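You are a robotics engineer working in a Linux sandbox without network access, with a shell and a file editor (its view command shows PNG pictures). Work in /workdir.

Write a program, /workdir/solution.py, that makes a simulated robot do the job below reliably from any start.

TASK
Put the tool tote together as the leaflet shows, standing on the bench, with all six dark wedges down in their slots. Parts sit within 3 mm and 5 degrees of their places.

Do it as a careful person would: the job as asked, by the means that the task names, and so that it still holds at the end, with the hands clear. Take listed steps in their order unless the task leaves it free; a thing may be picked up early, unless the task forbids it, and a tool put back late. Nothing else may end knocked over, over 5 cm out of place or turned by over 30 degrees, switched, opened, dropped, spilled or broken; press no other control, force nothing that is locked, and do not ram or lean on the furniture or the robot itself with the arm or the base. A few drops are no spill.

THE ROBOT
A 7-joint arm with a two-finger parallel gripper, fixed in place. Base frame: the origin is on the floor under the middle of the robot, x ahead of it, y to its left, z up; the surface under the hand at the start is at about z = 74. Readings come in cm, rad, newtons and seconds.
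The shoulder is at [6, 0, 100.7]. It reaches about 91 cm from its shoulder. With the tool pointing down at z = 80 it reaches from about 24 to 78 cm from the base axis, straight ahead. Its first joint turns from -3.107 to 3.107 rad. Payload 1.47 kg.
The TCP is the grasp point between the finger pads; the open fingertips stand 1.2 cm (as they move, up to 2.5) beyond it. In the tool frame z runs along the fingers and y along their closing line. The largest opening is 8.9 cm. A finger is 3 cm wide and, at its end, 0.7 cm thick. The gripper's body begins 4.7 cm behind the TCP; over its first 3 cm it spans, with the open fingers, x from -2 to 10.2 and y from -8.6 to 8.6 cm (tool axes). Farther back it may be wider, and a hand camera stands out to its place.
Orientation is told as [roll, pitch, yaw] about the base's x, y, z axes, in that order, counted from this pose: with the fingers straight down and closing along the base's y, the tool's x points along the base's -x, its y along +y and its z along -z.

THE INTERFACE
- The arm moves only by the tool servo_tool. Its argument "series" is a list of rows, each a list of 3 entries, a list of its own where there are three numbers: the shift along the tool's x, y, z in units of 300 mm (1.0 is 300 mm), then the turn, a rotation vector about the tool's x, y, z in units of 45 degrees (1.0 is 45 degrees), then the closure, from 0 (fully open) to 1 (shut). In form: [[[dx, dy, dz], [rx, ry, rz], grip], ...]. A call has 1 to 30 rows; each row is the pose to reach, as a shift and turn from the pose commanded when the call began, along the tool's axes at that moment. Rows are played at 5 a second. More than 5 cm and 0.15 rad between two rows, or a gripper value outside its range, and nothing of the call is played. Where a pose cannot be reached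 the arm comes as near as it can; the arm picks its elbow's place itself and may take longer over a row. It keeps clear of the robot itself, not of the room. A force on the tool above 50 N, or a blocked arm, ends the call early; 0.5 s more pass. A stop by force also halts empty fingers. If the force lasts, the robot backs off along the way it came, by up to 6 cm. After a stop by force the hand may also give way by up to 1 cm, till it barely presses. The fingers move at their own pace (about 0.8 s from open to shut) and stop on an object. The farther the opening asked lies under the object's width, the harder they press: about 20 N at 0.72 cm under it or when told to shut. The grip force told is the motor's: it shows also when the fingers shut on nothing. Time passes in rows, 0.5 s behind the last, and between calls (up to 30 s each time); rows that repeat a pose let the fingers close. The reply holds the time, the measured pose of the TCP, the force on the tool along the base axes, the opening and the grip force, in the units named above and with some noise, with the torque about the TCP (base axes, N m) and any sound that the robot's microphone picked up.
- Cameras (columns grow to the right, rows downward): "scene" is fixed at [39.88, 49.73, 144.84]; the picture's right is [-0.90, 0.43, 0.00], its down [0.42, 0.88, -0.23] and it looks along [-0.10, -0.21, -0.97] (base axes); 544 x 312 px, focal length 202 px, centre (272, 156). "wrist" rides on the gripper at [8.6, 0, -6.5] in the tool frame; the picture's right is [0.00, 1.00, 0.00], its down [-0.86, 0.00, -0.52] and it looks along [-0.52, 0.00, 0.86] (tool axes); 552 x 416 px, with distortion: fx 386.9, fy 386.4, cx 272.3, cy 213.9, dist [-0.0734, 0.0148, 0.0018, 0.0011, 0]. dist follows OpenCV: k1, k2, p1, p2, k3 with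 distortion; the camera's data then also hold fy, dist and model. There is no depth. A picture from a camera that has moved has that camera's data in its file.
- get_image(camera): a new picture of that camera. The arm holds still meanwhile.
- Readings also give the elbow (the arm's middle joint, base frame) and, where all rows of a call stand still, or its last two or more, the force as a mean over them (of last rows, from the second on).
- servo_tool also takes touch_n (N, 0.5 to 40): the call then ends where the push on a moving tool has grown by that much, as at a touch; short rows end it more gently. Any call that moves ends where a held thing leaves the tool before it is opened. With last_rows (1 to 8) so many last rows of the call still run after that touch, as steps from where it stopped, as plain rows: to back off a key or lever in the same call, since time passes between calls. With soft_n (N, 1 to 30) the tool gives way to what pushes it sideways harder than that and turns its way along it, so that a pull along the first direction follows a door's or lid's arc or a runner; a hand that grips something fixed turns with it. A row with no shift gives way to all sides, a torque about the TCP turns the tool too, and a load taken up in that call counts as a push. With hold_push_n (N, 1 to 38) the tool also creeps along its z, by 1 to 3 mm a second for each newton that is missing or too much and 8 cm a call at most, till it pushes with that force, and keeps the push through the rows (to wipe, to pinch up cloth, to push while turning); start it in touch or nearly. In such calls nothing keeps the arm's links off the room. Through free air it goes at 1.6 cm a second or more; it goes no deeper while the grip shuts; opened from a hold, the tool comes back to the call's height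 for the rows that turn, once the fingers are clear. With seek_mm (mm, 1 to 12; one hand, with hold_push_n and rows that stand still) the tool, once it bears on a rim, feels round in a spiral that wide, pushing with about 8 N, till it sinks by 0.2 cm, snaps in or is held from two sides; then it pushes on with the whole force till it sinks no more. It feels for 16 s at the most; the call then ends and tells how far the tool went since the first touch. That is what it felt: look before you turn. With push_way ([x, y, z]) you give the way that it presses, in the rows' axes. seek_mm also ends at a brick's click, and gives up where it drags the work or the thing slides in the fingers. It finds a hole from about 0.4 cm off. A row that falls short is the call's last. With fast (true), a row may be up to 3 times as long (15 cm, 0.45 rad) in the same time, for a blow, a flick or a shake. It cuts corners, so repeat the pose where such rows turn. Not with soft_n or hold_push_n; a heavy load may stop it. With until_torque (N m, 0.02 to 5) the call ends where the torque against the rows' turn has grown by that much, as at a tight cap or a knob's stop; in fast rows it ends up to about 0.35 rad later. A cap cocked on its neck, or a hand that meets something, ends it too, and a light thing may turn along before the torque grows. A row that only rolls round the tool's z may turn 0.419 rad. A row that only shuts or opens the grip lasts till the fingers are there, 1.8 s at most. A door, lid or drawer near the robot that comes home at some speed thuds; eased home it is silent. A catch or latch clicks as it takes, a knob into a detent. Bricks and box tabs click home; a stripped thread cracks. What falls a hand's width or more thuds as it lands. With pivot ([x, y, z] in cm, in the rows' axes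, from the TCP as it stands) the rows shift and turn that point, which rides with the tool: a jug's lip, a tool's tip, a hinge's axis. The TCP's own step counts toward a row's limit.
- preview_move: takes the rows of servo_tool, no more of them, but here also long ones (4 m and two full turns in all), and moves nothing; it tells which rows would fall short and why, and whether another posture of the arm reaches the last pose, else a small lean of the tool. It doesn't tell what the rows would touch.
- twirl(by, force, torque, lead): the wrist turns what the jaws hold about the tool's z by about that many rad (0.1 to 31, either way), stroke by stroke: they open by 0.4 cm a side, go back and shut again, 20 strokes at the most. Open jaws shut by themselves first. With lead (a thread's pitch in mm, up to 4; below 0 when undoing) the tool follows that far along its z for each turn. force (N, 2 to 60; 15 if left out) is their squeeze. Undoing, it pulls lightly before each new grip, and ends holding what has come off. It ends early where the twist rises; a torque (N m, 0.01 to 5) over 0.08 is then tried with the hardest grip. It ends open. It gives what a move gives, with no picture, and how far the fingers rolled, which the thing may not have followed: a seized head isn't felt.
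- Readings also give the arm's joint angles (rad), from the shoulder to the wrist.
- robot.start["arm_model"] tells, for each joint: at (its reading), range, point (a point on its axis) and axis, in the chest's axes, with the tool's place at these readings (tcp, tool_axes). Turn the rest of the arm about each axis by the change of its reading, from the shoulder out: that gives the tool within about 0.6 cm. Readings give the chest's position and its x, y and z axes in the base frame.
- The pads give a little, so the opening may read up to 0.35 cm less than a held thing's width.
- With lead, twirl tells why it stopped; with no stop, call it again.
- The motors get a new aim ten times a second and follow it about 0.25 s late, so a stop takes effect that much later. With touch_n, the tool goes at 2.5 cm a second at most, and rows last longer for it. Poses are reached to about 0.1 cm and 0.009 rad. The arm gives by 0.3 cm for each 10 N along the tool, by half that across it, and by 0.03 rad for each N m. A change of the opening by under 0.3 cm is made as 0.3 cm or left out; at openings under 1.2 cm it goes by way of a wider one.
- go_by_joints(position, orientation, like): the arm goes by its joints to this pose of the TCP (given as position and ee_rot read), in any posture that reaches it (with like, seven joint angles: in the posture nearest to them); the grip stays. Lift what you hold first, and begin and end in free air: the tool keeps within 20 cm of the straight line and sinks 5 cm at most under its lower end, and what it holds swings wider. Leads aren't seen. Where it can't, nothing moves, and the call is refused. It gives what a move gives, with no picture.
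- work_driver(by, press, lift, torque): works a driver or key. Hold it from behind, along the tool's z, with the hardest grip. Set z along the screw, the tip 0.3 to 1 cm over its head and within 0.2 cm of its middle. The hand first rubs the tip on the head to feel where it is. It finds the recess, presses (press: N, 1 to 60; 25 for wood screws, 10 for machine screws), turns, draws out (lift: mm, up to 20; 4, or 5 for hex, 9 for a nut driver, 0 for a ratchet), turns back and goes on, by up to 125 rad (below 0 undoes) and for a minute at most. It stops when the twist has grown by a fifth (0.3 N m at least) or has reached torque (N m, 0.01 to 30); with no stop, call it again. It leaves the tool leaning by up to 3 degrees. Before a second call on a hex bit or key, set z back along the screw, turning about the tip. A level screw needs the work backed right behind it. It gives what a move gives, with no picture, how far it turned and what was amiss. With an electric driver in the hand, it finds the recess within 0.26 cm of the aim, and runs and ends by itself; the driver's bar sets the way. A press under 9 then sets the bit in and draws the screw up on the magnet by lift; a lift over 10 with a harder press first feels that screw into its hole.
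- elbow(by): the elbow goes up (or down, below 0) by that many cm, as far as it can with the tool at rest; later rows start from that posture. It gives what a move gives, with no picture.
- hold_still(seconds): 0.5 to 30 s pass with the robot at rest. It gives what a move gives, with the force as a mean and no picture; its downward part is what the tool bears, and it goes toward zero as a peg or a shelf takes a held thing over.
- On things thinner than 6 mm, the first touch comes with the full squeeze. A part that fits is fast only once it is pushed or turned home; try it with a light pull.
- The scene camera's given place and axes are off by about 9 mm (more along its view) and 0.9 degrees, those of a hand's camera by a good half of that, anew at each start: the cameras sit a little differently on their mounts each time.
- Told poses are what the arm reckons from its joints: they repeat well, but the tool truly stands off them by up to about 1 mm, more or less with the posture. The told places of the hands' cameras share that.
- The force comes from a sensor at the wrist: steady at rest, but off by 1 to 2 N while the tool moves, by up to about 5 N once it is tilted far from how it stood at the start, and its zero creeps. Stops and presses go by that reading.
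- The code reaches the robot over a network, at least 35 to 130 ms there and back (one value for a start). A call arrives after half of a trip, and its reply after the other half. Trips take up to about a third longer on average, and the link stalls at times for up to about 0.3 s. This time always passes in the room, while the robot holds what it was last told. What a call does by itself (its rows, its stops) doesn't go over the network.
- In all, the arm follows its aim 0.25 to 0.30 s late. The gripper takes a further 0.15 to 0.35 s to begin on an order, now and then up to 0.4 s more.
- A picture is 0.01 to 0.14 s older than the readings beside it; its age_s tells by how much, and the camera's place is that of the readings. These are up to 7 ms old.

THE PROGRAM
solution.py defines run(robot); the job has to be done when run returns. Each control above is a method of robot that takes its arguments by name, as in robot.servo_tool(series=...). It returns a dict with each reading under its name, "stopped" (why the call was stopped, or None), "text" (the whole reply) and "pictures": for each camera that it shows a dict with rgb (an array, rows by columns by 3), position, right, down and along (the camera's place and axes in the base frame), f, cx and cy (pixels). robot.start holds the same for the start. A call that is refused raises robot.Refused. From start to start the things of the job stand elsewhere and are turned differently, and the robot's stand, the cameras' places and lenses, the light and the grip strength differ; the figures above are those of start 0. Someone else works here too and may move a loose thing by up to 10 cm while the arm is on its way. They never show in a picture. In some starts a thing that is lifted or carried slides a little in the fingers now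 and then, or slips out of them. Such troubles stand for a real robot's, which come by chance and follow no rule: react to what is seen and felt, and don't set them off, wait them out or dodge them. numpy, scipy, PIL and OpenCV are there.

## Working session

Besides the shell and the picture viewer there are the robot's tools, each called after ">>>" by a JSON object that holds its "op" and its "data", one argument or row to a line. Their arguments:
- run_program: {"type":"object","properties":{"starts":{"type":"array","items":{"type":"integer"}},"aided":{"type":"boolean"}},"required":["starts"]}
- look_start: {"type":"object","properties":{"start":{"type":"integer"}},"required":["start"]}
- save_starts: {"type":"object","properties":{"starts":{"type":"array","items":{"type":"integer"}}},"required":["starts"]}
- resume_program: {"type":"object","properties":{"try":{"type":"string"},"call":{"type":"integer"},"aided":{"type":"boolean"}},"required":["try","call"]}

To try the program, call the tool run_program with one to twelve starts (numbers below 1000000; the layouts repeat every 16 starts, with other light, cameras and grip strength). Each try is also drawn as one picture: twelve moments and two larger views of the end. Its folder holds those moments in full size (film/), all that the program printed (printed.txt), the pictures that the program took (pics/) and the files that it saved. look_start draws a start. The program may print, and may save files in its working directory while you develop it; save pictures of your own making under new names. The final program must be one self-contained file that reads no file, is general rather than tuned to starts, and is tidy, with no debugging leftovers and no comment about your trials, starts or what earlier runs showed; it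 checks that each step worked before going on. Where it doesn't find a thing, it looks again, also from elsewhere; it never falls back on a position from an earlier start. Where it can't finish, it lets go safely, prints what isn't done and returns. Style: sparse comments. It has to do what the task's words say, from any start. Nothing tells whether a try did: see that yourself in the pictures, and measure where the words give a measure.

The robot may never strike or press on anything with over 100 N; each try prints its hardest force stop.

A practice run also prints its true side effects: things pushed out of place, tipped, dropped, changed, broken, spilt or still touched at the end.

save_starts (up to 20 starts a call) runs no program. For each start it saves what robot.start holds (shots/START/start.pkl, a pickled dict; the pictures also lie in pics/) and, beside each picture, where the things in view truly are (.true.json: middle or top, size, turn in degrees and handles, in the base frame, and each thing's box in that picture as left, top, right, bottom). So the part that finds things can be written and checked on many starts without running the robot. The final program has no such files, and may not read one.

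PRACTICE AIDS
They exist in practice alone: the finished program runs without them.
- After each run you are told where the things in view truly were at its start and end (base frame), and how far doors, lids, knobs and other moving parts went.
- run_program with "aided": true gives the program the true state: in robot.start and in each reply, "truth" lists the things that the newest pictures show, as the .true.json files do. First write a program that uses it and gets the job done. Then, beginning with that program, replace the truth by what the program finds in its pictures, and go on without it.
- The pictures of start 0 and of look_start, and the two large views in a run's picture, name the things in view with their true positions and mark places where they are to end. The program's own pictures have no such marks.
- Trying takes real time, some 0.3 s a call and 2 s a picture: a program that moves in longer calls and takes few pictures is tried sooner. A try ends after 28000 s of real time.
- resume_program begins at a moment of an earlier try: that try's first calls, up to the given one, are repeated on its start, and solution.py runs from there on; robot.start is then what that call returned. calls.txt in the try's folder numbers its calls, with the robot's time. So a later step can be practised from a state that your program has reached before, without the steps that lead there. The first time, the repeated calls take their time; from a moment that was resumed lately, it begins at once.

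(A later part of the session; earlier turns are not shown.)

```bash
cd /workdir; cat src/45_lookout.py
```

```text
# ---------------------------------------------------------------- finding things

STOCK = {BOTTOM: 1, LEAFLET: 1, END: 2, SIDE: 2, STAND: 1, HANDLE: 1, DIVIDER: 2, WEDGE: 6}
# Spots to look at (ahead of the bottom and to its left), with the view's azimuth and slant.
FIRST_TOUR = [(12, -12, -0.8, 0.8), (12, -36, -1.0, 0.55), (-2, -40, -1.9, 0.1), (-10, -26, -2.4, 0.32),
              (0, 0, -1.9, 0.55), (-8, 0, 3.1, 0.1), (0, 0, 1.9, 0.55), (-12, 28, 2.4, 0.32), (0, 34, 1.6, 0.1),
              (10, 28, 1.0, 0.55), (10, 10, 0.8, 0.8)]
SECOND_TOUR = [(-22, 30, 2.4, 0.55), (-24, -5, 3.1, 0.32), (-14, -45, -1.9, 0.55), (5, -52, -1.2, 0.55)]
THIRD_TOUR = [(24, -30, -0.6, 0.55), (22, 0, 0.4, 0.32), (20, 25, 0.8, 0.55), (-5, 42, 1.6, 0.55), (0, 0, 2.4, 0.1)]

# How far things may be from where they are thought to be: three shifts and three turns.
AT_REST = np.array([0.1, 0.1, 0.005, 0.0003, 0.0003, 0.02])
AS_A_WHOLE = np.array([0.3, 0.3, 0.03, 0.0007, 0.0007, 0.03])
IN_PLAY = np.array([0.02, 0.02, 0.002, 0.0002, 0.001, 0.003])
IN_HAND = np.array([0.05, 0.02, 0.03, 0.003, 0.005, 0.003])
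SLID = np.array([1.5, 0.02, 1.5, 0.003, 0.4, 0.003])
ANYHOW = np.array([0.3, 0.3, 0.3, 0.05, 0.05, 0.05])
NEAR = (6, 6, 5, 4, 3, 2, 2)


def levelled(T, z):
    return shift(*T[:2, 3], z) @ spin(heading(T[:3, 0]) * Z)


def between_pads(hold, before):
    """The new hold, freed of those changes that the pads do not allow."""
    off = hold @ inv(before)
    return shift(off[:3, 3] * [1, 0, 1]) @ spin(rotvec(off) * Y) @ before


def best_of(fits):
    return max(fits, key=lambda fit: fit.merit)


class Lookout(Bench):
    """Finds the things on the bench and keeps track of them."""

    def rough_bottom(self):
        view = View(self.arm.robot.get_image(camera='scene')['pictures']['scene'], Camera())
        grid = floor_grid((15, -60), (90, 80), 0.7)
        uv, framed = view.project(at_height(grid, self.level))
        near = np.abs(norm(grid - self.arm.shoulder[:2]) - 54) < 26
        view.camera.bench = bench_colour(sample(view.colour, uv)[framed & near])
        evidence = evidence_for(BOTTOM, [view], [], grid, self.level)
        T = template_peaks(BOTTOM, BOTTOM.rests[0], evidence, grid, near, 1)[0][1]
        return self.facing(shift(0, 0, self.level) @ T)

    def facing(self, T):
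        """The bottom's pose, turned so that x points away from the robot."""
        away = T[:2, 1] @ (T[:3, 3] - self.arm.shoulder)[:2] > 0
        return T @ spin((QUARTER if away else -QUARTER) * Z)

    def tour(self, frame, stops):
        return [view for u, v, azimuth, slant in stops
                for view in self.view(carry(frame, [u, v, 0]), 42, heading(frame[:, 0]) + azimuth, slant)]

    def find_bottom(self, frame, views):
        grid = carry(frame, at_height(floor_grid((-15, -30), (15, 30), 1.0), 0))
        colours = [sample(view.colour, uv)[framed] for view in views for uv, framed in [view.project(grid)]]
        self.arm.camera.bench = bench_colour(np.concatenate(colours))
        for fit in search(BOTTOM, views, [], frame[:3, 3], 35, BOTTOM.rests):
            bottom = Thing(BOTTOM, fit.T)
            self.arm.camera.offset = np.eye(4)
            rise = calibrate(self.arm.camera, [bottom], views, WIDE)
            if Fit([bottom], views, [], spans=(2, 2)).score > 0.55:
                self.level += rise
                return bottom
        self.arm.camera.offset = np.eye(4)

    def hunt(self, shape, views, find):
        """The pose of one more thing of this shape among the fits that find(views) gives, or None.

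        Doubtful finds get a closer look.
        """
        for k in range(4):
            fits = find(views)
            top = max((fit.score for fit in fits), default=0)
            if top < (0.35 if k < 3 else 0.55):
                return None
            fit = best_of(fit for fit in fits if fit.score > top - 0.08)
            if k == 3 or (fit.score > 0.72 and fit.count > 8 * shape.radius + 40):
                return fit.T
            middle = carry(fit.T, shape.middle)
            views += self.view(middle, 36, heading(middle - self.arm.shoulder) + (1.6, -1.6, 0)[k], 0.2)

    def take_stock(self, frame, views, any_way_up):
        spot = carry(frame, (0, -5, 0))
        for shape, number in STOCK.items():
            rests = shape.rests if any_way_up else shape.rests[:1]
            while len(self.of(shape)) < number:
                T = leaflet_pose(views, frame) if shape is LEAFLET else self.hunt(
                    shape, views, lambda views: search(shape, views, self.things, spot, 62, rests))
                if T is None:
                    break
                self.things.append(Thing(shape, T))
        return len(self.things) == sum(STOCK.values())

    def survey(self):
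        arm, bottom, views = self.arm, None, []
        self.floor = 27
        arm.move(shift(0, 0, max(0, self.level + 33 - arm.T[2, 3])) @ arm.T, 2)
        for _ in range(3):
            frame = self.rough_bottom()
            outward = unit((frame[:3, 3] - arm.shoulder) * [1, 1, 0])
            arm.by_joints(shift(*(arm.shoulder + 42 * outward)[:2], self.level + 35)
                          @ spin((heading(outward) - 0.9) * Z) @ DOWN)
            self.set_outline(carry(frame, box(-14, 14, -30, 28, 0, 0)), frame[:, 0])
            views += self.tour(frame, FIRST_TOUR)
            bottom = self.find_bottom(frame, views)
            if bottom:
                break
        else:
            raise Trouble('the bottom is not to be seen')
        self.bottom, self.things = bottom, [bottom]
        frame = self.facing(bottom.T)
        for later, stops in enumerate(([], SECOND_TOUR, THIRD_TOUR)):
            views += self.tour(frame, stops)
            if self.take_stock(frame, views, later == 2):
                break
        parts = [thing for thing in self.things if thing.shape is not LEAFLET]
        self.level += calibrate(arm.camera, parts, views, (4, 3, 2, 2))
        self.set_outline(self.corners(), frame[:, 0])
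        self.floor = 0

    def corners(self):
        return np.concatenate([thing.corners for thing in self.things])

    def find_missing(self):
        frame, self.floor = self.facing(self.bottom.T), 18
        views = self.tour(frame, THIRD_TOUR + SECOND_TOUR[::-1] + FIRST_TOUR)
        self.take_stock(frame, views, False) or self.take_stock(frame, views, True)
        self.widen_fence(self.corners())
        self.floor = 0

    def tote(self):
        return [thing for thing in self.things if thing.seat or thing is self.bottom]

    def move_tote(self, move):
        for thing in self.tote():
            thing.T = rigid(move @ thing.T)

    def refit(self, things, views, close, far):
        """Fits things near where they were, and farther off if they are not seen there."""
        fit = Fit(things, views, self.things, close, spans=NEAR)
        if fit.score < 0.65 and fit.count > 8:
            wide = Fit(things, views, self.things, far, spans=WIDE)
            if wide.score > max(fit.score + 0.12, 0.5) and wide.total > 1.1 * fit.total:
                return wide
        return fit

    def track_held(self, view):
        """Follows the held thing, which may have slid between the pads."""
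        thing, pads = self.held, view.tool @ shift(0, 0, 1.5)
        thing.T = view.tool @ self.first_hold
        fit, *slid = (Fit([thing], [view], self.things, spread, pads, spans)
                      for spread, spans in ((IN_HAND, NEAR), (np.maximum(IN_HAND, SLID / 5), NEAR), (SLID, WIDE)))
        if max(other.score for other in [fit, *slid]) < 0.55:
            slid += [Fit([thing], [view], self.things, SLID, pads, WIDE[2:],
                         shift(-sag * Z) @ pads @ spin(turn * Y) @ inv(pads))
                     for sag in np.linspace(0, min(2.4, 0.4 * thing.shape.radius), 4)
                     for turn in (0, -0.15, 0.15, -0.35, 0.35)]
        slid = best_of(slid)
        if slid.score > max(fit.score + 0.1, 0.5) and slid.total > 1.15 * fit.total:
            fit, self.first_hold = slid, between_pads(inv(view.tool) @ slid.T, self.first_hold)
        if fit.score > 0.35:
            self.hold = inv(view.tool) @ fit.T
            if norm(carry(fit.T, thing.shape.hull) - thing.corners).max() > 0.25:
                self.first_hold = between_pads(self.hold, self.first_hold)
        thing.T = view.tool @ self.hold

    def lean_ends(self, angle):
        for end in self.tote():
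            if end.shape is END:
                upright = levelled(end.T, self.bottom.T[2, 3])
                end.T = spin_about(upright[:3, 3], angle * self.bottom.T[:3, 1]) @ upright

    def track_tote(self, views):
        """Follows the tote as a whole, then each part in its play. The bar can make the ends lean."""
        bottom, fits = self.bottom, {}
        self.move_tote(levelled(bottom.T, self.level) @ inv(bottom.T))
        for lean in (0, 0.022, -0.022, 0.045, -0.045) if len(self.tote()) > 10 else (0,):
            self.lean_ends(lean)
            fits[lean] = self.refit(self.tote(), views, AS_A_WHOLE, ON_BENCH)
            if fits[0].score > 0.75 or fits[0].count < 50:
                break
        lean = max(fits, key=lambda lean: fits[lean].merit)
        fit = fits[lean]
        self.lean_ends(lean)
        if fit.count > 50 and fit.score > 0.45:
            self.move_tote(fit.move)
            for thing in self.tote():
                fit = Fit([thing], views, self.things, IN_PLAY, thing.T, (4, 3, 2, 2))
                if fit.count > 25 and fit.score > 0.5:
                    thing.T = fit.T
        elif fit.count > 150 and fit.score < 0.35:
            bottom.lost = True

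    def review(self, views):
        """Brings all that the pictures show up to date."""
        self.track_tote(views)
        for thing in self.things:
            if thing not in [self.held, *self.tote()] and thing.shape is not LEAFLET and not thing.lost:
                at_rest = abs(thing.corners[:, 2].min() - self.level) < 0.5 and any(
                    np.abs((rest @ twin)[2, :3] - thing.T[2, :3]).max() < 0.02
                    for rest in thing.shape.rests for twin in thing.shape.twins)
                fit = self.refit([thing], views, *((AT_REST, ON_BENCH) if at_rest else (ANYHOW / 5, ANYHOW)))
                if fit.count > 15 and fit.score > 0.6:
                    thing.T = fit.T
                elif fit.count > 25 + 3 * thing.shape.radius and fit.score < 0.3:
                    thing.lost = True

    def look(self):
        view = self.arm.picture()
        if self.held:
            self.track_held(view)
        self.review([view])
        return view

    def candidates(self, shape, guesses, spot, radius, views):
        """Fits of the shape at some guessed poses, on the bench round a spot, and failing these, anywhere near it."""
        others = [other for other in self.things if not other.lost]

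        def fitted(poses):
            fits = (Fit([Thing(shape, T)], views, others, ANYHOW, shift(carry(T, shape.middle)), WIDE) for T in poses)
            return [fit for fit in fits if fit.count > 20 and carry(fit.T, shape.hull)[:, 2].min() > self.level - 0.3
                    and all(overlap(shape, fit.T, other) < 0.25 for other in others)]

        fits = search(shape, views, others, spot, radius, shape.rests) + fitted(guesses)
        if shape is not BOTTOM and radius < 30 and all(fit.score < 0.75 for fit in fits):
            poses = tumbled_poses(shape, views, others, spot, min(radius, 18))
            flips = [spin_about(shape.middle, np.pi * axis) for axis in (X, Y, Z) if len(shape.twins) < 4]
            fits += fitted(poses + [T @ flip for T in poses[:1] for flip in flips])
        return fits

    def find_again(self, thing, guesses):
        """Looks for a lost thing in ever wider circles. Returns the pictures."""
        spot, views = np.r_[thing.middle[:2], self.level], []
        azimuth, frame = heading(spot - self.arm.shoulder), self.facing(self.bottom.T)
        guesses, self.floor = [T for T in [thing.T, *guesses] if norm(T[:3, 3] - spot) < 30], 18
        try:
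            for radius, turns in ((15, (1.5, -1.5, 0)), (28, (2.4, -2.4, 0.7)), (70, ())):
                for turn in turns:
                    views += self.view(spot + 2 * Z, 34 if radius < 20 else 44, azimuth + turn, 0.45)
                if not turns:
                    views += self.tour(frame, FIRST_TOUR + SECOND_TOUR)
                T = self.hunt(thing.shape, views, functools.partial(self.candidates, thing.shape, guesses, spot, radius))
                if T is not None:
                    break
            else:
                raise Trouble(f'a {thing.shape.name} is not to be seen')
        finally:
            self.floor = 0
        if thing is self.bottom:
            self.move_tote(max((T @ twin @ inv(thing.T) for twin in BOTTOM.twins), key=np.trace))
        else:
            thing.T = T
        thing.lost = False
        self.widen_fence(thing.corners)
        return views
```

```bash
cd /workdir; cat src/50_plan.py
```

```text
# ---------------------------------------------------------------- planning

HOVER, SPARE = 6.0, 1.4
FIXTURES = (STAND, LEAFLET)


class Seat:
    """Where a part belongs in the bottom's frame, and the straight way in.

    way points back out. gates are the depths still to go at which the part has to enter something.
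    leads are the points of the part that enter first; each follows a host, the seat of another part.
    short is the depth at which the fingers let go: a wedge drops the last bit, the bar is pushed.
    A board goes into its grooves heel first, with its toe higher by rise.
    """

    def __init__(self, step, shape, T, way, aside, start, gates, leads, hosts=()):
        self.step, self.shape, self.T, self.way, self.aside, self.start = step, shape, T, way, aside, start
        self.gates, self.leads, self.hosts = gates, np.array(leads, float), hosts
        self.steepest = {WEDGE: 0.7, END: 0.3}.get(shape, 0.05)
        self.short = {WEDGE: 0.7, HANDLE: 3.0}.get(shape, 0.0)
        self.rise = {SIDE: 1.0, DIVIDER: 0.6}.get(shape, 0.0)
        self.thing, self.misses, self.stance = None, 0, np.eye(4)
        if self.rise:
            heel, toe = self.leads
            along = unit(toe - heel)
            self.stance = shift(0.15 * along) @ spin_about(heel, self.rise / norm(toe - heel) * np.cross(along, Z))


def leaflet_steps():
    signs = (1, -1)

    def place(x, y, z, quarters):
        return shift(x, y, z) @ spin(quarters * QUARTER * Z)

    ends = [Seat(0, END, place(10.7 * s, 0, 0, s + 1), s * X, Z, 5.8, [4.0], [(0.7, 2.6 * t, 3.3) for t in signs])
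            for s in signs]
    wedges = [Seat(1, WEDGE, place(12.085 * s, 2.6 * t, 1.8, s - 1), Z, s * X, 3.0, [2.2], [(0, 0, 0)])
              for s in signs for t in signs]
    sides = [Seat(2, SIDE, place(0, 5.6 * t, 2.6, t + 1), Z, t * Y, 11.0, [9.85],
                  [(-10.45 * s * t, 0, 0) for s in signs], ends) for t in signs]
    dividers = [Seat(3, DIVIDER, place(3.4 * s, 0, 4, s), Z, -s * X, 4.9, [4.0],
                     [(5.35 * s * t, 0, 0) for t in signs], sides) for s in signs]
    handle = Seat(4, HANDLE, shift(0, 0, 13.4), X, Z, 26.4, [25.4, 4.0], [(10.7 * s, 0, 0.8) for s in signs], ends)
    keys = [Seat(5, WEDGE, place(12.085 * s, 0, 12.8, s - 1), Z, s * X, 4.2, [2.2], [(0, 0, 0)], [handle])
            for s in signs]
    return [ends, wedges, sides, dividers, [handle], keys]


def tilts(poses):
    return np.arccos(np.clip(-poses[..., 2, 2], -1, 1))


def usable(poses, widths, level, steepest=1.1):
    """Which tool poses are steep enough and clear of the bench."""
    good, widths = tilts(poses) < steepest, np.broadcast_to(widths, len(poses))
    for width in np.unique(widths):
        points = np.concatenate([solid.hull for opening in (width, width + SPARE) for solid in hand(opening)])
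        some = good & (widths == width)
        good[some] = (poses[some, 2, :3] @ points.T).min(1) + poses[some, 2, 3] > level + 0.17
    return good


@functools.lru_cache(None)
def clear_grips(step):
    """Which grips leave room between the hand and the parts that are in place by this step."""
    steps = leaflet_steps()
    seat = steps[step][0]
    parts = [Thing(BOTTOM, np.eye(4))] + [other for seats in steps[:step + 1] for other in seats if other is not seat]
    grasps = grasps_of(seat.shape)
    clear = tilts(seat.T @ grasps.G) < seat.steepest
    for i in np.nonzero(clear & (seat.shape is not HANDLE))[0]:
        home, width = shift(seat.short * seat.way) @ seat.T @ grasps.G[i], grasps.width[i]
        stages = [(home, width), (home, width + SPARE), (home @ shift(0, 0, -3), width + SPARE),
                  (shift((seat.start - seat.short) * seat.way) @ home, width)]
        clear[i] = all(hand_gap(part.shape, inv(T) @ part.T, opening, 0.3) > 0.2
                       for T, opening in stages for part in parts)
    return clear


def working_poses():
    """The farthest poses of the hand round the tote, in the bottom's frame."""
    poses = [shift(15.4, y, 12) @ spin(0.26 * Y) for y in (2.6, -2.6)] + [shift(13.5, 0, 24), shift(19, 0, 16.5)]
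    return np.array([spin((turn + np.pi) * Z) @ T @ spin(np.pi * Z) @ DOWN for turn in (0, np.pi) for T in poses])


class Plan:
    """Take the thing, seen as `twin`, at `grip` in its frame; hold it by G; bring it to `goal`."""

    def __init__(self, thing, twin, G, width, goal, cost, blockers, skew=np.eye(4)):
        self.thing, self.twin, self.G, self.width, self.goal = thing, twin, G, width, goal
        self.cost, self.blockers, self.grip = cost + 1.5 * len(blockers), blockers, G @ skew


class Planner(Lookout):
    def __init__(self, robot):
        super().__init__(robot)
        self.steps, self.site, self.skyline = leaflet_steps(), None, None
        self.dice, self.unrest = np.random.default_rng(0), 0.0

    def loose(self, shape=None):
        return [thing for thing in self.things if thing not in self.tote()
                and thing.shape not in FIXTURES and shape in (None, thing.shape)]

    def open_seats(self, shape=None):
        """The empty seats of the first step that has any."""
        steps = ([seat for seat in step if not seat.thing and shape in (None, seat.shape)] for step in self.steps)
        return next(filter(None, steps), [])

    def tote_to_be(self):
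        site = self.bottom.T if self.site is None else self.site
        return [Thing(BOTTOM, site)] + [Thing(seat.shape, site @ seat.T) for step in self.steps[:3] for seat in step]

    def place_of(self, seat, left=0.0):
        """The seat's pose as its hosts really stand, with a depth left to go."""
        T = self.bottom.T @ seat.T
        if seat.hosts and all(host.thing for host in seat.hosts):
            drawn = carry(T, seat.leads)
            real = np.array([carry(host.thing.T @ inv(host.T) @ seat.T, lead)
                             for host, lead in zip(seat.hosts, seat.leads)])
            turn = np.cross(unit(drawn[-1] - drawn[0]), unit(real[-1] - real[0]))
            T = shift(real.mean(0)) @ spin(turn) @ shift(-drawn.mean(0)) @ T
        return T @ shift(left * seat.way @ seat.T[:3, :3])

    def way_out(self, seat):
        return self.bottom.T[:3, :3] @ seat.way

    def approach(self, seat):
        """Where a part waits before it goes in."""
        aside = self.bottom.T[:3, :3] @ seat.aside * {WEDGE: 1.6, END: 2.2}.get(seat.shape, 0.5)
        return shift(aside) @ self.place_of(seat, seat.start)

    def depth_left(self, seat, T):
        mark = seat.leads.mean(0) if seat.shape is END else seat.shape.middle
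        return (carry(inv(self.place_of(seat)) @ T, mark) - mark) @ (seat.way @ seat.T[:3, :3])

    def astray(self, seat, T):
        """How far the leads of a part at T are off their way."""
        on_way = self.place_of(seat, self.depth_left(seat, T))
        return min(norm(carry(T @ twin, seat.leads) - carry(on_way, seat.leads)).max() for twin in seat.shape.twins)

    def engaged(self, seat, T):
        """Whether a part at T has entered the seat, if only by a little."""
        if seat.shape is HANDLE:
            holes = carry(inv(T) @ self.place_of(seat), seat.leads) - HANDLE.middle
            return (np.abs(holes) < (14.6, 1, 1)).all(1).any()
        return -4 < self.depth_left(seat, T) < seat.gates[0] - 0.1 and self.astray(seat, T) < 0.5

    def workable(self, poses, widths, steepest=1.1, backs=(HOVER, 0)):
        """Which tool poses are usable and within reach, as is the way back from them."""
        good = usable(poses, widths, self.level, steepest)
        for back in backs:
            if good.any():
                q, reached = self.arm.solve(poses[good] @ shift(0, 0, -back))
                links = self.arm.links(q)
                clear = (links[..., 2] > np.maximum(self.skyline(links), self.level + 9)).all(1)
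                good[good] = reached & (clear | (tilts(poses[good]) < 0.35))
        return good

    def hindrances(self, poses, width, fixed):
        """The loose things in the way of the open hand at these poses, or None if a fixed thing is."""
        found, fixtures = set(), [thing for thing in self.things if thing.shape in FIXTURES]
        for T in poses:
            def near(things, gap):
                return {t for t in things if hand_gap(t.shape, inv(T) @ t.T, width + SPARE, 0.5) < gap}

            if (self.beyond_fence(carry(T, hand(width + SPARE)[1].hull)).max() > 10
                    or near(fixed, 0.15) or near(fixtures, 0.45)):
                return None
            found |= near(set(self.loose()) - set(fixed), 0.45)
        return found

    def in_the_way_of(self, grip, width, fixed):
        return self.hindrances([grip @ shift(0, 0, -back) for back in (0, 2, 4, HOVER)], width, fixed)

    def burden(self, thing):
        """The loose things that lie or lean on this one."""
        return {other for other in self.loose() if other.middle[2] > thing.middle[2] + 0.2
                and abs(other.T[2, 2]) < 0.999 and thing.shape.gap(other.shape, inv(thing.T) @ other.T, 0.3) < 0.2}

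    def swept(self, shape, poses, gap=0.8):
        """The things other than the tote that a part would meet at these poses."""
        return {thing for thing in self.things if thing not in self.tote()
                and any(shape.gap(thing.shape, inv(T) @ thing.T, gap + 0.1) < gap for T in poses)}

    def grip_costs(self, shape, T):
        """Steep, broad grips over the middle are the best."""
        grasps = grasps_of(shape)
        poses = T @ grasps.G
        lever = norm((poses[:, :3, 3] + 1.5 * poses[:, :3, 2] - carry(T, shape.middle))[:, :2])
        hard_to_see = 0.9 * np.abs(grasps.G[:, 0, 1]) if shape is WEDGE else 0
        variety = self.unrest * self.dice.random(len(poses))  # so that a plan that fails is not made again and again
        return tilts(poses) + 0.12 * lever - 0.7 * np.log(grasps.area) + hard_to_see + variety

    def strokes(self, seat, left, homes):
        """For each grip on the bar, the depth left once the fingers have come up to an end."""
        way = self.way_out(seat)
        along = (homes[:, :3, 3] - self.bottom.T[:3, 3]) @ way
        until = np.maximum(seat.short, np.where(along + left > 11, 13.3, -8.1) - along)
        sees_tip = (homes[:, :3, 0] @ way < -0.9) & (np.abs(along + 7.5) < 0.8)
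        for gate in seat.gates:
            if left > gate - 0.3:
                until = np.where(sees_tip, until, np.maximum(until, gate + 0.6))
        return until

    def seat_grips(self, seat, left):
        """The grips that suit the seat, best first: index, cost and the depth that they leave."""
        grasps, place = grasps_of(seat.shape), self.place_of(seat)
        homes, way = place @ grasps.G, self.way_out(seat)
        until = self.strokes(seat, left, homes) if seat.shape is HANDLE else np.full(len(homes), seat.short)
        good = clear_grips(seat.step) & ((until == seat.short) | (until < min(left, seat.gates[0]) - 2))
        for depth, backs in (np.full(len(homes), left), (1.5, 0)), (until, (HOVER, 0)):
            poses = homes[good]
            poses[:, :3, 3] += np.outer(depth[good], way)
            good[good] = self.workable(poses, grasps.width[good], backs=backs)
        costs = self.grip_costs(seat.shape, place) + until
        if seat.shape is HANDLE:
            costs -= homes[:, :3, 0] @ way  # better with the tote in view
        return sorted(((i, costs[i], until[i]) for i in np.nonzero(good)[0]), key=lambda row: row[1])

    def plan_fitting(self, seat, things, left):
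        """The best way to bring one of these things to the seat, or None."""
        grasps, rows = grasps_of(seat.shape), self.seat_grips(seat, left)
        swept = self.swept(seat.shape, [self.place_of(seat, depth) for depth in np.linspace(0, left + 0.6, 12)])
        if not rows or (seat.shape is HANDLE and swept - set(self.loose())):
            return None
        index, swept, options = np.array([row[0] for row in rows]), swept & set(self.loose()), []
        homes = self.place_of(seat) @ grasps.G[index]

        @functools.lru_cache(None)
        def at_seat(i, until):
            poses = [self.place_of(seat, depth) @ grasps.G[i] for depth in np.linspace(until, left, 4)]
            return self.hindrances(poses + [poses[0] @ shift(0, 0, -back) for back in (2, 4)], grasps.width[i],
                                   self.tote() if seat.shape is HANDLE else [])

        for thing, twin in itertools.product(things, seat.shape.twins):
            poses = thing.T @ twin @ grasps.G[index]
            far = 0.015 * norm(thing.middle - self.place_of(seat)[:3, 3])
            if left == seat.start or norm(rotvec(inv(self.place_of(seat)) @ thing.T @ twin)) < 1:
                options += [(rows[k][1] + tilts(poses[k]) + far + 0.15 * self.arm.swing(poses[k], homes[k]), k, thing, twin)
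                            for k in np.nonzero(self.workable(poses, grasps.width[index], 0.8))[0]]
        best = None
        for cost, k, thing, twin in sorted(options, key=lambda option: option[0]):
            if best and cost > best.cost - 0.2:
                break
            i, _, until = rows[k]
            G, width, there = grasps.G[i], grasps.width[i], at_seat(i, until)
            here = None if there is None else self.in_the_way_of(thing.T @ twin @ G, width, [thing, *self.tote()])
            if here is not None:
                plan = Plan(thing, twin, G, width, until, cost, (here | there | swept | self.burden(thing)) - {thing})
                best = plan if best is None or plan.cost < best.cost else best
        return best

    def stays_at_hand(self, shape, T, grips):
        """Whether a thing at T can be taken by one of these grips when the tote is built."""
        grasps, fixed = grasps_of(shape), self.tote_to_be()
        poses = np.concatenate([T @ twin @ grasps.G[grips] for twin in shape.twins])
        widths = np.tile(grasps.width[grips], len(shape.twins))
        return any(self.in_the_way_of(poses[k], widths[k], fixed) is not None
                   for k in np.nonzero(self.workable(poses, widths))[0])

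    def free_spots(self, thing, rest):
        """Poses on the bench with room round them, clear of the work on the tote, and their costs."""
        reach, shape = 18 if self.open_seats(END) else 15, thing.shape
        taken = [other.corners for other in self.things if other is not thing]
        taken.append(carry(self.tote_to_be()[0].T, box(-reach, reach, -7.5, 7.5, 0, 0)))
        bench = Chart.covered([self.outline])
        room = Chart(np.minimum(Chart.distances(Chart.covered(taken)).values, 3 * Chart.distances(1 - bench).values))
        grid = Chart.SPOTS[::3, ::3][bench[::3, ::3] > 0]
        awkward = np.maximum(0, np.abs(norm(grid - self.arm.shoulder[:2]) - 48) - 12)
        far = 0.02 * norm(grid - thing.middle[:2]) + 0.01 * norm(grid - self.bottom.middle[:2])
        skin, rows = np.r_[shape.hull, shape.skin[::len(shape.skin) // 40]], []
        for turn in np.linspace(0, 2 * np.pi, 24 if shape.radius > 8 else 12, endpoint=False):
            T = shift(0, 0, self.level) @ spin(turn * Z) @ self.square @ rest
            least = room(grid[:, None] + carry(T, skin)[:, :2]).min(1)
            costs = far + 0.1 * awkward + 0.5 * np.maximum(0, 5 - least) + self.unrest * self.dice.random(len(grid))
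            costs[least < 1.5] = np.inf
            for _ in range(12):
                k = costs.argmin()
                rows += [(shift(*grid[k], 0) @ T, costs[k])] if costs[k] < np.inf else []
                costs[norm(grid - grid[k]) < 7] = np.inf
        return np.array([T for T, _ in rows]).reshape(-1, 4, 4), np.array([cost for _, cost in rows])

    def resting_places(self, thing, rests, steepest, margin):
        """The free places for a thing: their poses, the cost of going on from each, and of each grip there.

        A thing that has fallen over may need several moves, with a new grip for each, to reach its seat.
        """
        shape, grasps, tables = thing.shape, grasps_of(thing.shape), []
        relief = self.relief([other for other in self.things if other is not thing] + self.tote_to_be(), margin)
        for rest in rests:
            spots, costs = self.free_spots(thing, rest)
            for twin in shape.twins if len(spots) else ():
                grips = np.nonzero(usable(rest @ twin @ grasps.G, grasps.width, -0.02, steepest))[0]
                _, samples, family = np.unique(grasps.family[grips], return_index=True, return_inverse=True)
                good = np.zeros((len(spots), len(samples)), bool)
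                for k, i in enumerate(grips[samples]):
                    skin = hand_skin(grasps.width[i] + SPARE)
                    skin = underside(carry(rest @ twin @ grasps.G[i], np.r_[skin, skin - HOVER * Z]), 1.3)
                    skin = carry(inv(rest), skin) @ spots[:, :3, :3].transpose(0, 2, 1) + spots[:, None, :3, 3]
                    good[:, k] = (skin[..., 2] > relief(skin)).all(1)
                at, by = np.nonzero(good)
                tried = grips[samples[by]]
                good[at, by] = self.workable(spots[at] @ twin @ grasps.G[tried], grasps.width[tried])
                table = np.where(good[:, family], self.grip_costs(shape, rest @ twin)[grips] + 2, np.inf)
                tables.append((rest, spots @ twin, costs, grips, table.astype(np.float32)))
        to_seat = np.full(len(grasps.G), 30.0)
        for i, cost, _ in (row for seat in self.open_seats(shape) for row in self.seat_grips(seat, seat.start)):
            to_seat[i] = min(to_seat[i], cost + 2)
        to_seat[tilts(grasps.G) > 0.75] = np.inf
        for _ in range(4):
            onward = [np.min([(table + to_seat[grips]).min(1, initial=99) for other, _, _, grips, table in tables
                              if other is rest], 0) + costs for rest, _, costs, _, _ in tables]
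            for (_, _, _, grips, table), ahead in zip(tables, onward):
                to_seat[grips] = np.minimum(to_seat[grips], (table + ahead[:, None]).min(0))
        return [(spots, ahead, grips, table) for (_, spots, _, grips, table), ahead in zip(tables, onward)]

    def best_spot(self, thing, G, width, spots, costs):
        """The cheapest of these spots at which the thing can be set down by this grip, and its cost; or None."""
        order = np.argsort(costs)[:min(30, (costs < 99).sum())]
        for k in order[self.workable(spots[order] @ G, width)]:
            if self.in_the_way_of(spots[k] @ G, width, self.tote()) in (set(), {thing}):
                return spots[k], costs[k]

    def plan_moving(self, thing, staying):
        """The best way to set a thing down elsewhere, on its way to a seat, while some others stay; or None."""
        shape, grasps, best = thing.shape, grasps_of(thing.shape), None
        for rests, steepest, margin in (shape.rests[:1], 0.3, 1.5), (shape.rests, 1.1, 1.0), (shape.rests, 1.1, 0.5):
            if steepest < 1 and abs(thing.T[2, 2]) < 0.97:
                continue
            places, ahead = self.resting_places(thing, rests, steepest, margin), np.full(len(grasps.G), np.inf)
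            for _, onward, grips, table in places:
                ahead[grips] = np.minimum(ahead[grips], (table + onward[:, None]).min(0))
            costs, tried = ahead + self.grip_costs(shape, thing.T), collections.Counter()
            for angle in 0, 0.2, -0.2, 0.4, -0.4:
                skew, index = spin_about(1.5 * Z, angle * X), np.argsort(costs)[:(costs < 99).sum()]
                for i in index[self.workable(thing.T @ grasps.G[index] @ skew, grasps.width[index])]:
                    G, width, penalty = grasps.G[i], grasps.width[i], 8 * abs(angle)
                    tried[angle, grasps.family[i]] += 1
                    if (best and costs[i] + penalty > best.cost - 0.3) or tried[angle, grasps.family[i]] > 8:
                        continue
                    here = self.in_the_way_of(thing.T @ G @ skew, width, [thing, *staying, *self.tote()])
                    there = here is not None and self.best_spot(thing, G, width, *map(np.concatenate, zip(*(
                        (spots, onward + table[:, grips == i].min(1, initial=99)) for spots, onward, grips, table in places))))
                    if there:
                        plan = Plan(thing, np.eye(4), G, width, there[0], costs[i] - ahead[i] + there[1] + penalty,
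                                    here | self.burden(thing), skew)
                        best = plan if best is None or plan.cost < best.cost else best
            if best and best.cost < 34:
                break
        return best

    def spot_for_held(self):
        """A free pose on the bench for what is held, with the grip as it is, or None."""
        thing, G, below = self.held, inv(self.hold), levelled(self.held.T, self.level)
        if (thing.T[2, 2] > 0.99 and Chart(Chart.covered([self.outline]))(below[:3, 3])
                and all(thing.shape.gap(other.shape, inv(below) @ other.T, 0.6) > 0.5
                        for other in self.things if other is not thing)
                and self.best_spot(thing, G, self.width, below[None], np.zeros(1))):
            return below
        for rest, twin in itertools.product(thing.shape.rests, thing.shape.twins):
            if tilts(rest @ twin @ G) < 1.1:
                spots, costs = self.free_spots(thing, rest @ twin)
                found = self.best_spot(thing, G, self.width, spots,
                                       costs + [0.2 * self.arm.swing(self.arm.T, T @ G) for T in spots])
                if found:
                    return found[0]

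    def plan_dragging(self, thing):
        """Two tool poses between which the shut fingertips can drag a thing out by its top, or None."""
        shape, others = thing.shape, [other for other in self.things if other is not thing]
        top, tips = thing.middle + np.outer(np.arange(10, 0, -0.05), Z), hand(0)[0].hull
        top = top[shape.inside(carry(inv(thing.T), top)).argmax()]

        def gaps(step):
            return [min(shape.gap(other.shape, inv(shift(k * step) @ thing.T) @ other.T, 5) for other in others)
                    for k in (0, 0.2, 0.4, 0.7, 1)]

        inside = Chart.distances(1 - Chart.covered([self.outline]))
        steps = [5 * carry(spin(turn * Z), X) for turn in np.linspace(0, 2 * np.pi, 16, endpoint=False)]
        steps = sorted(steps, key=lambda step: -sum(gaps(step)) - min(5, inside(top + step)) - 3 * self.unrest * self.dice.random())
        for step in (step for step in steps if min(gaps(step)) > gaps(step)[0] - 0.3 and inside(top + step) > 0):
            for lean, side, turn in itertools.product((0, 0.3, 0.6), (0, 0.8, -0.8), np.arange(12) * np.pi / 6):
                T = spin(lean * np.cross(Z, carry(spin(side * Z), unit(step)))) @ spin(turn * Z) @ DOWN
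                T = shift(top - carry(T, 2.4 * Z) * [1, 1, 0] - carry(T, tips)[:, 2].min() * Z) @ T
                poses = np.array([T @ shift(0, 0, -4), T, shift(step / 2) @ T, shift(step) @ T])
                if self.workable(poses, 0, backs=(0,)).all() and all(
                        hand_gap(other.shape, inv(P) @ other.T, 0, 0.5) > 0.3 for P in poses for other in others):
                    return poses[[1, 3]]

    def good_sites(self, sites, margin):
        """Yields those poses of the bottom at which all the work is within reach and clear of the fixtures."""
        for some in np.array_split(sites, len(sites) // 100 + 1):
            poses = some[:, None] @ working_poses()
            poses[..., :3, 3] += margin * unit((poses[..., :3, 3] - self.arm.shoulder) * [1, 1, 0])
            reached = self.arm.solve(poses)[1].reshape(len(some), 2, -1)
            for site in some[reached[..., :3].all((1, 2)) & reached[..., 3].any(1)]:
                ends = [site @ shift(left * seat.way) @ seat.T for seat in self.steps[0] for left in (0, 3, 6)]
                hands = [site @ T @ shift(0, 0, k) for T in working_poses() for k in (0, 5)]
                if (not self.swept(END, ends, 0.3 + margin) - set(self.loose())
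                        and self.hindrances(hands, 2.4, []) is not None):
                    yield site

    def plan_sliding(self):
        """The best way to slide the bottom to a good site, or None."""
        bottom, grasps, best = self.bottom, grasps_of(BOTTOM), None
        steps = np.arange(-13.5, 14, 1.5)
        moves = np.array(list(itertools.product(steps, steps, np.linspace(-0.6, 0.6, 13))))
        moves = moves[np.argsort(norm(moves * [1, 1, 12]))]
        sites = np.array([bottom.T @ shift(x, y, 0) @ spin(turn * Z) for x, y, turn in moves])
        grips = sorted(np.nonzero((tilts(grasps.G) < 0.3) & (grasps.area > 2.5))[0], key=lambda i: tilts(grasps.G[i]))
        for site in itertools.islice(self.good_sites(sites, 2.0), 25):
            path, cost = line(bottom.T, site, 1.5), 0.2 * norm(carry(site, BOTTOM.hull) - bottom.corners).max()
            swept = self.swept(BOTTOM, path)
            for i in grips if swept <= set(self.loose()) else ():
                G, width = grasps.G[i], grasps.width[i]
                if self.workable(np.array([bottom.T, site]) @ G, width).all():
                    here = self.in_the_way_of(bottom.T @ G, width, self.tote())
                    there = self.hindrances([T @ G for T in path], width, [])
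                    if here is not None and there is not None:
                        plan = Plan(bottom, np.eye(4), G, width, site, cost, here | there | swept)
                        best = plan if best is None or plan.cost < best.cost else best
                        break
        return best
```

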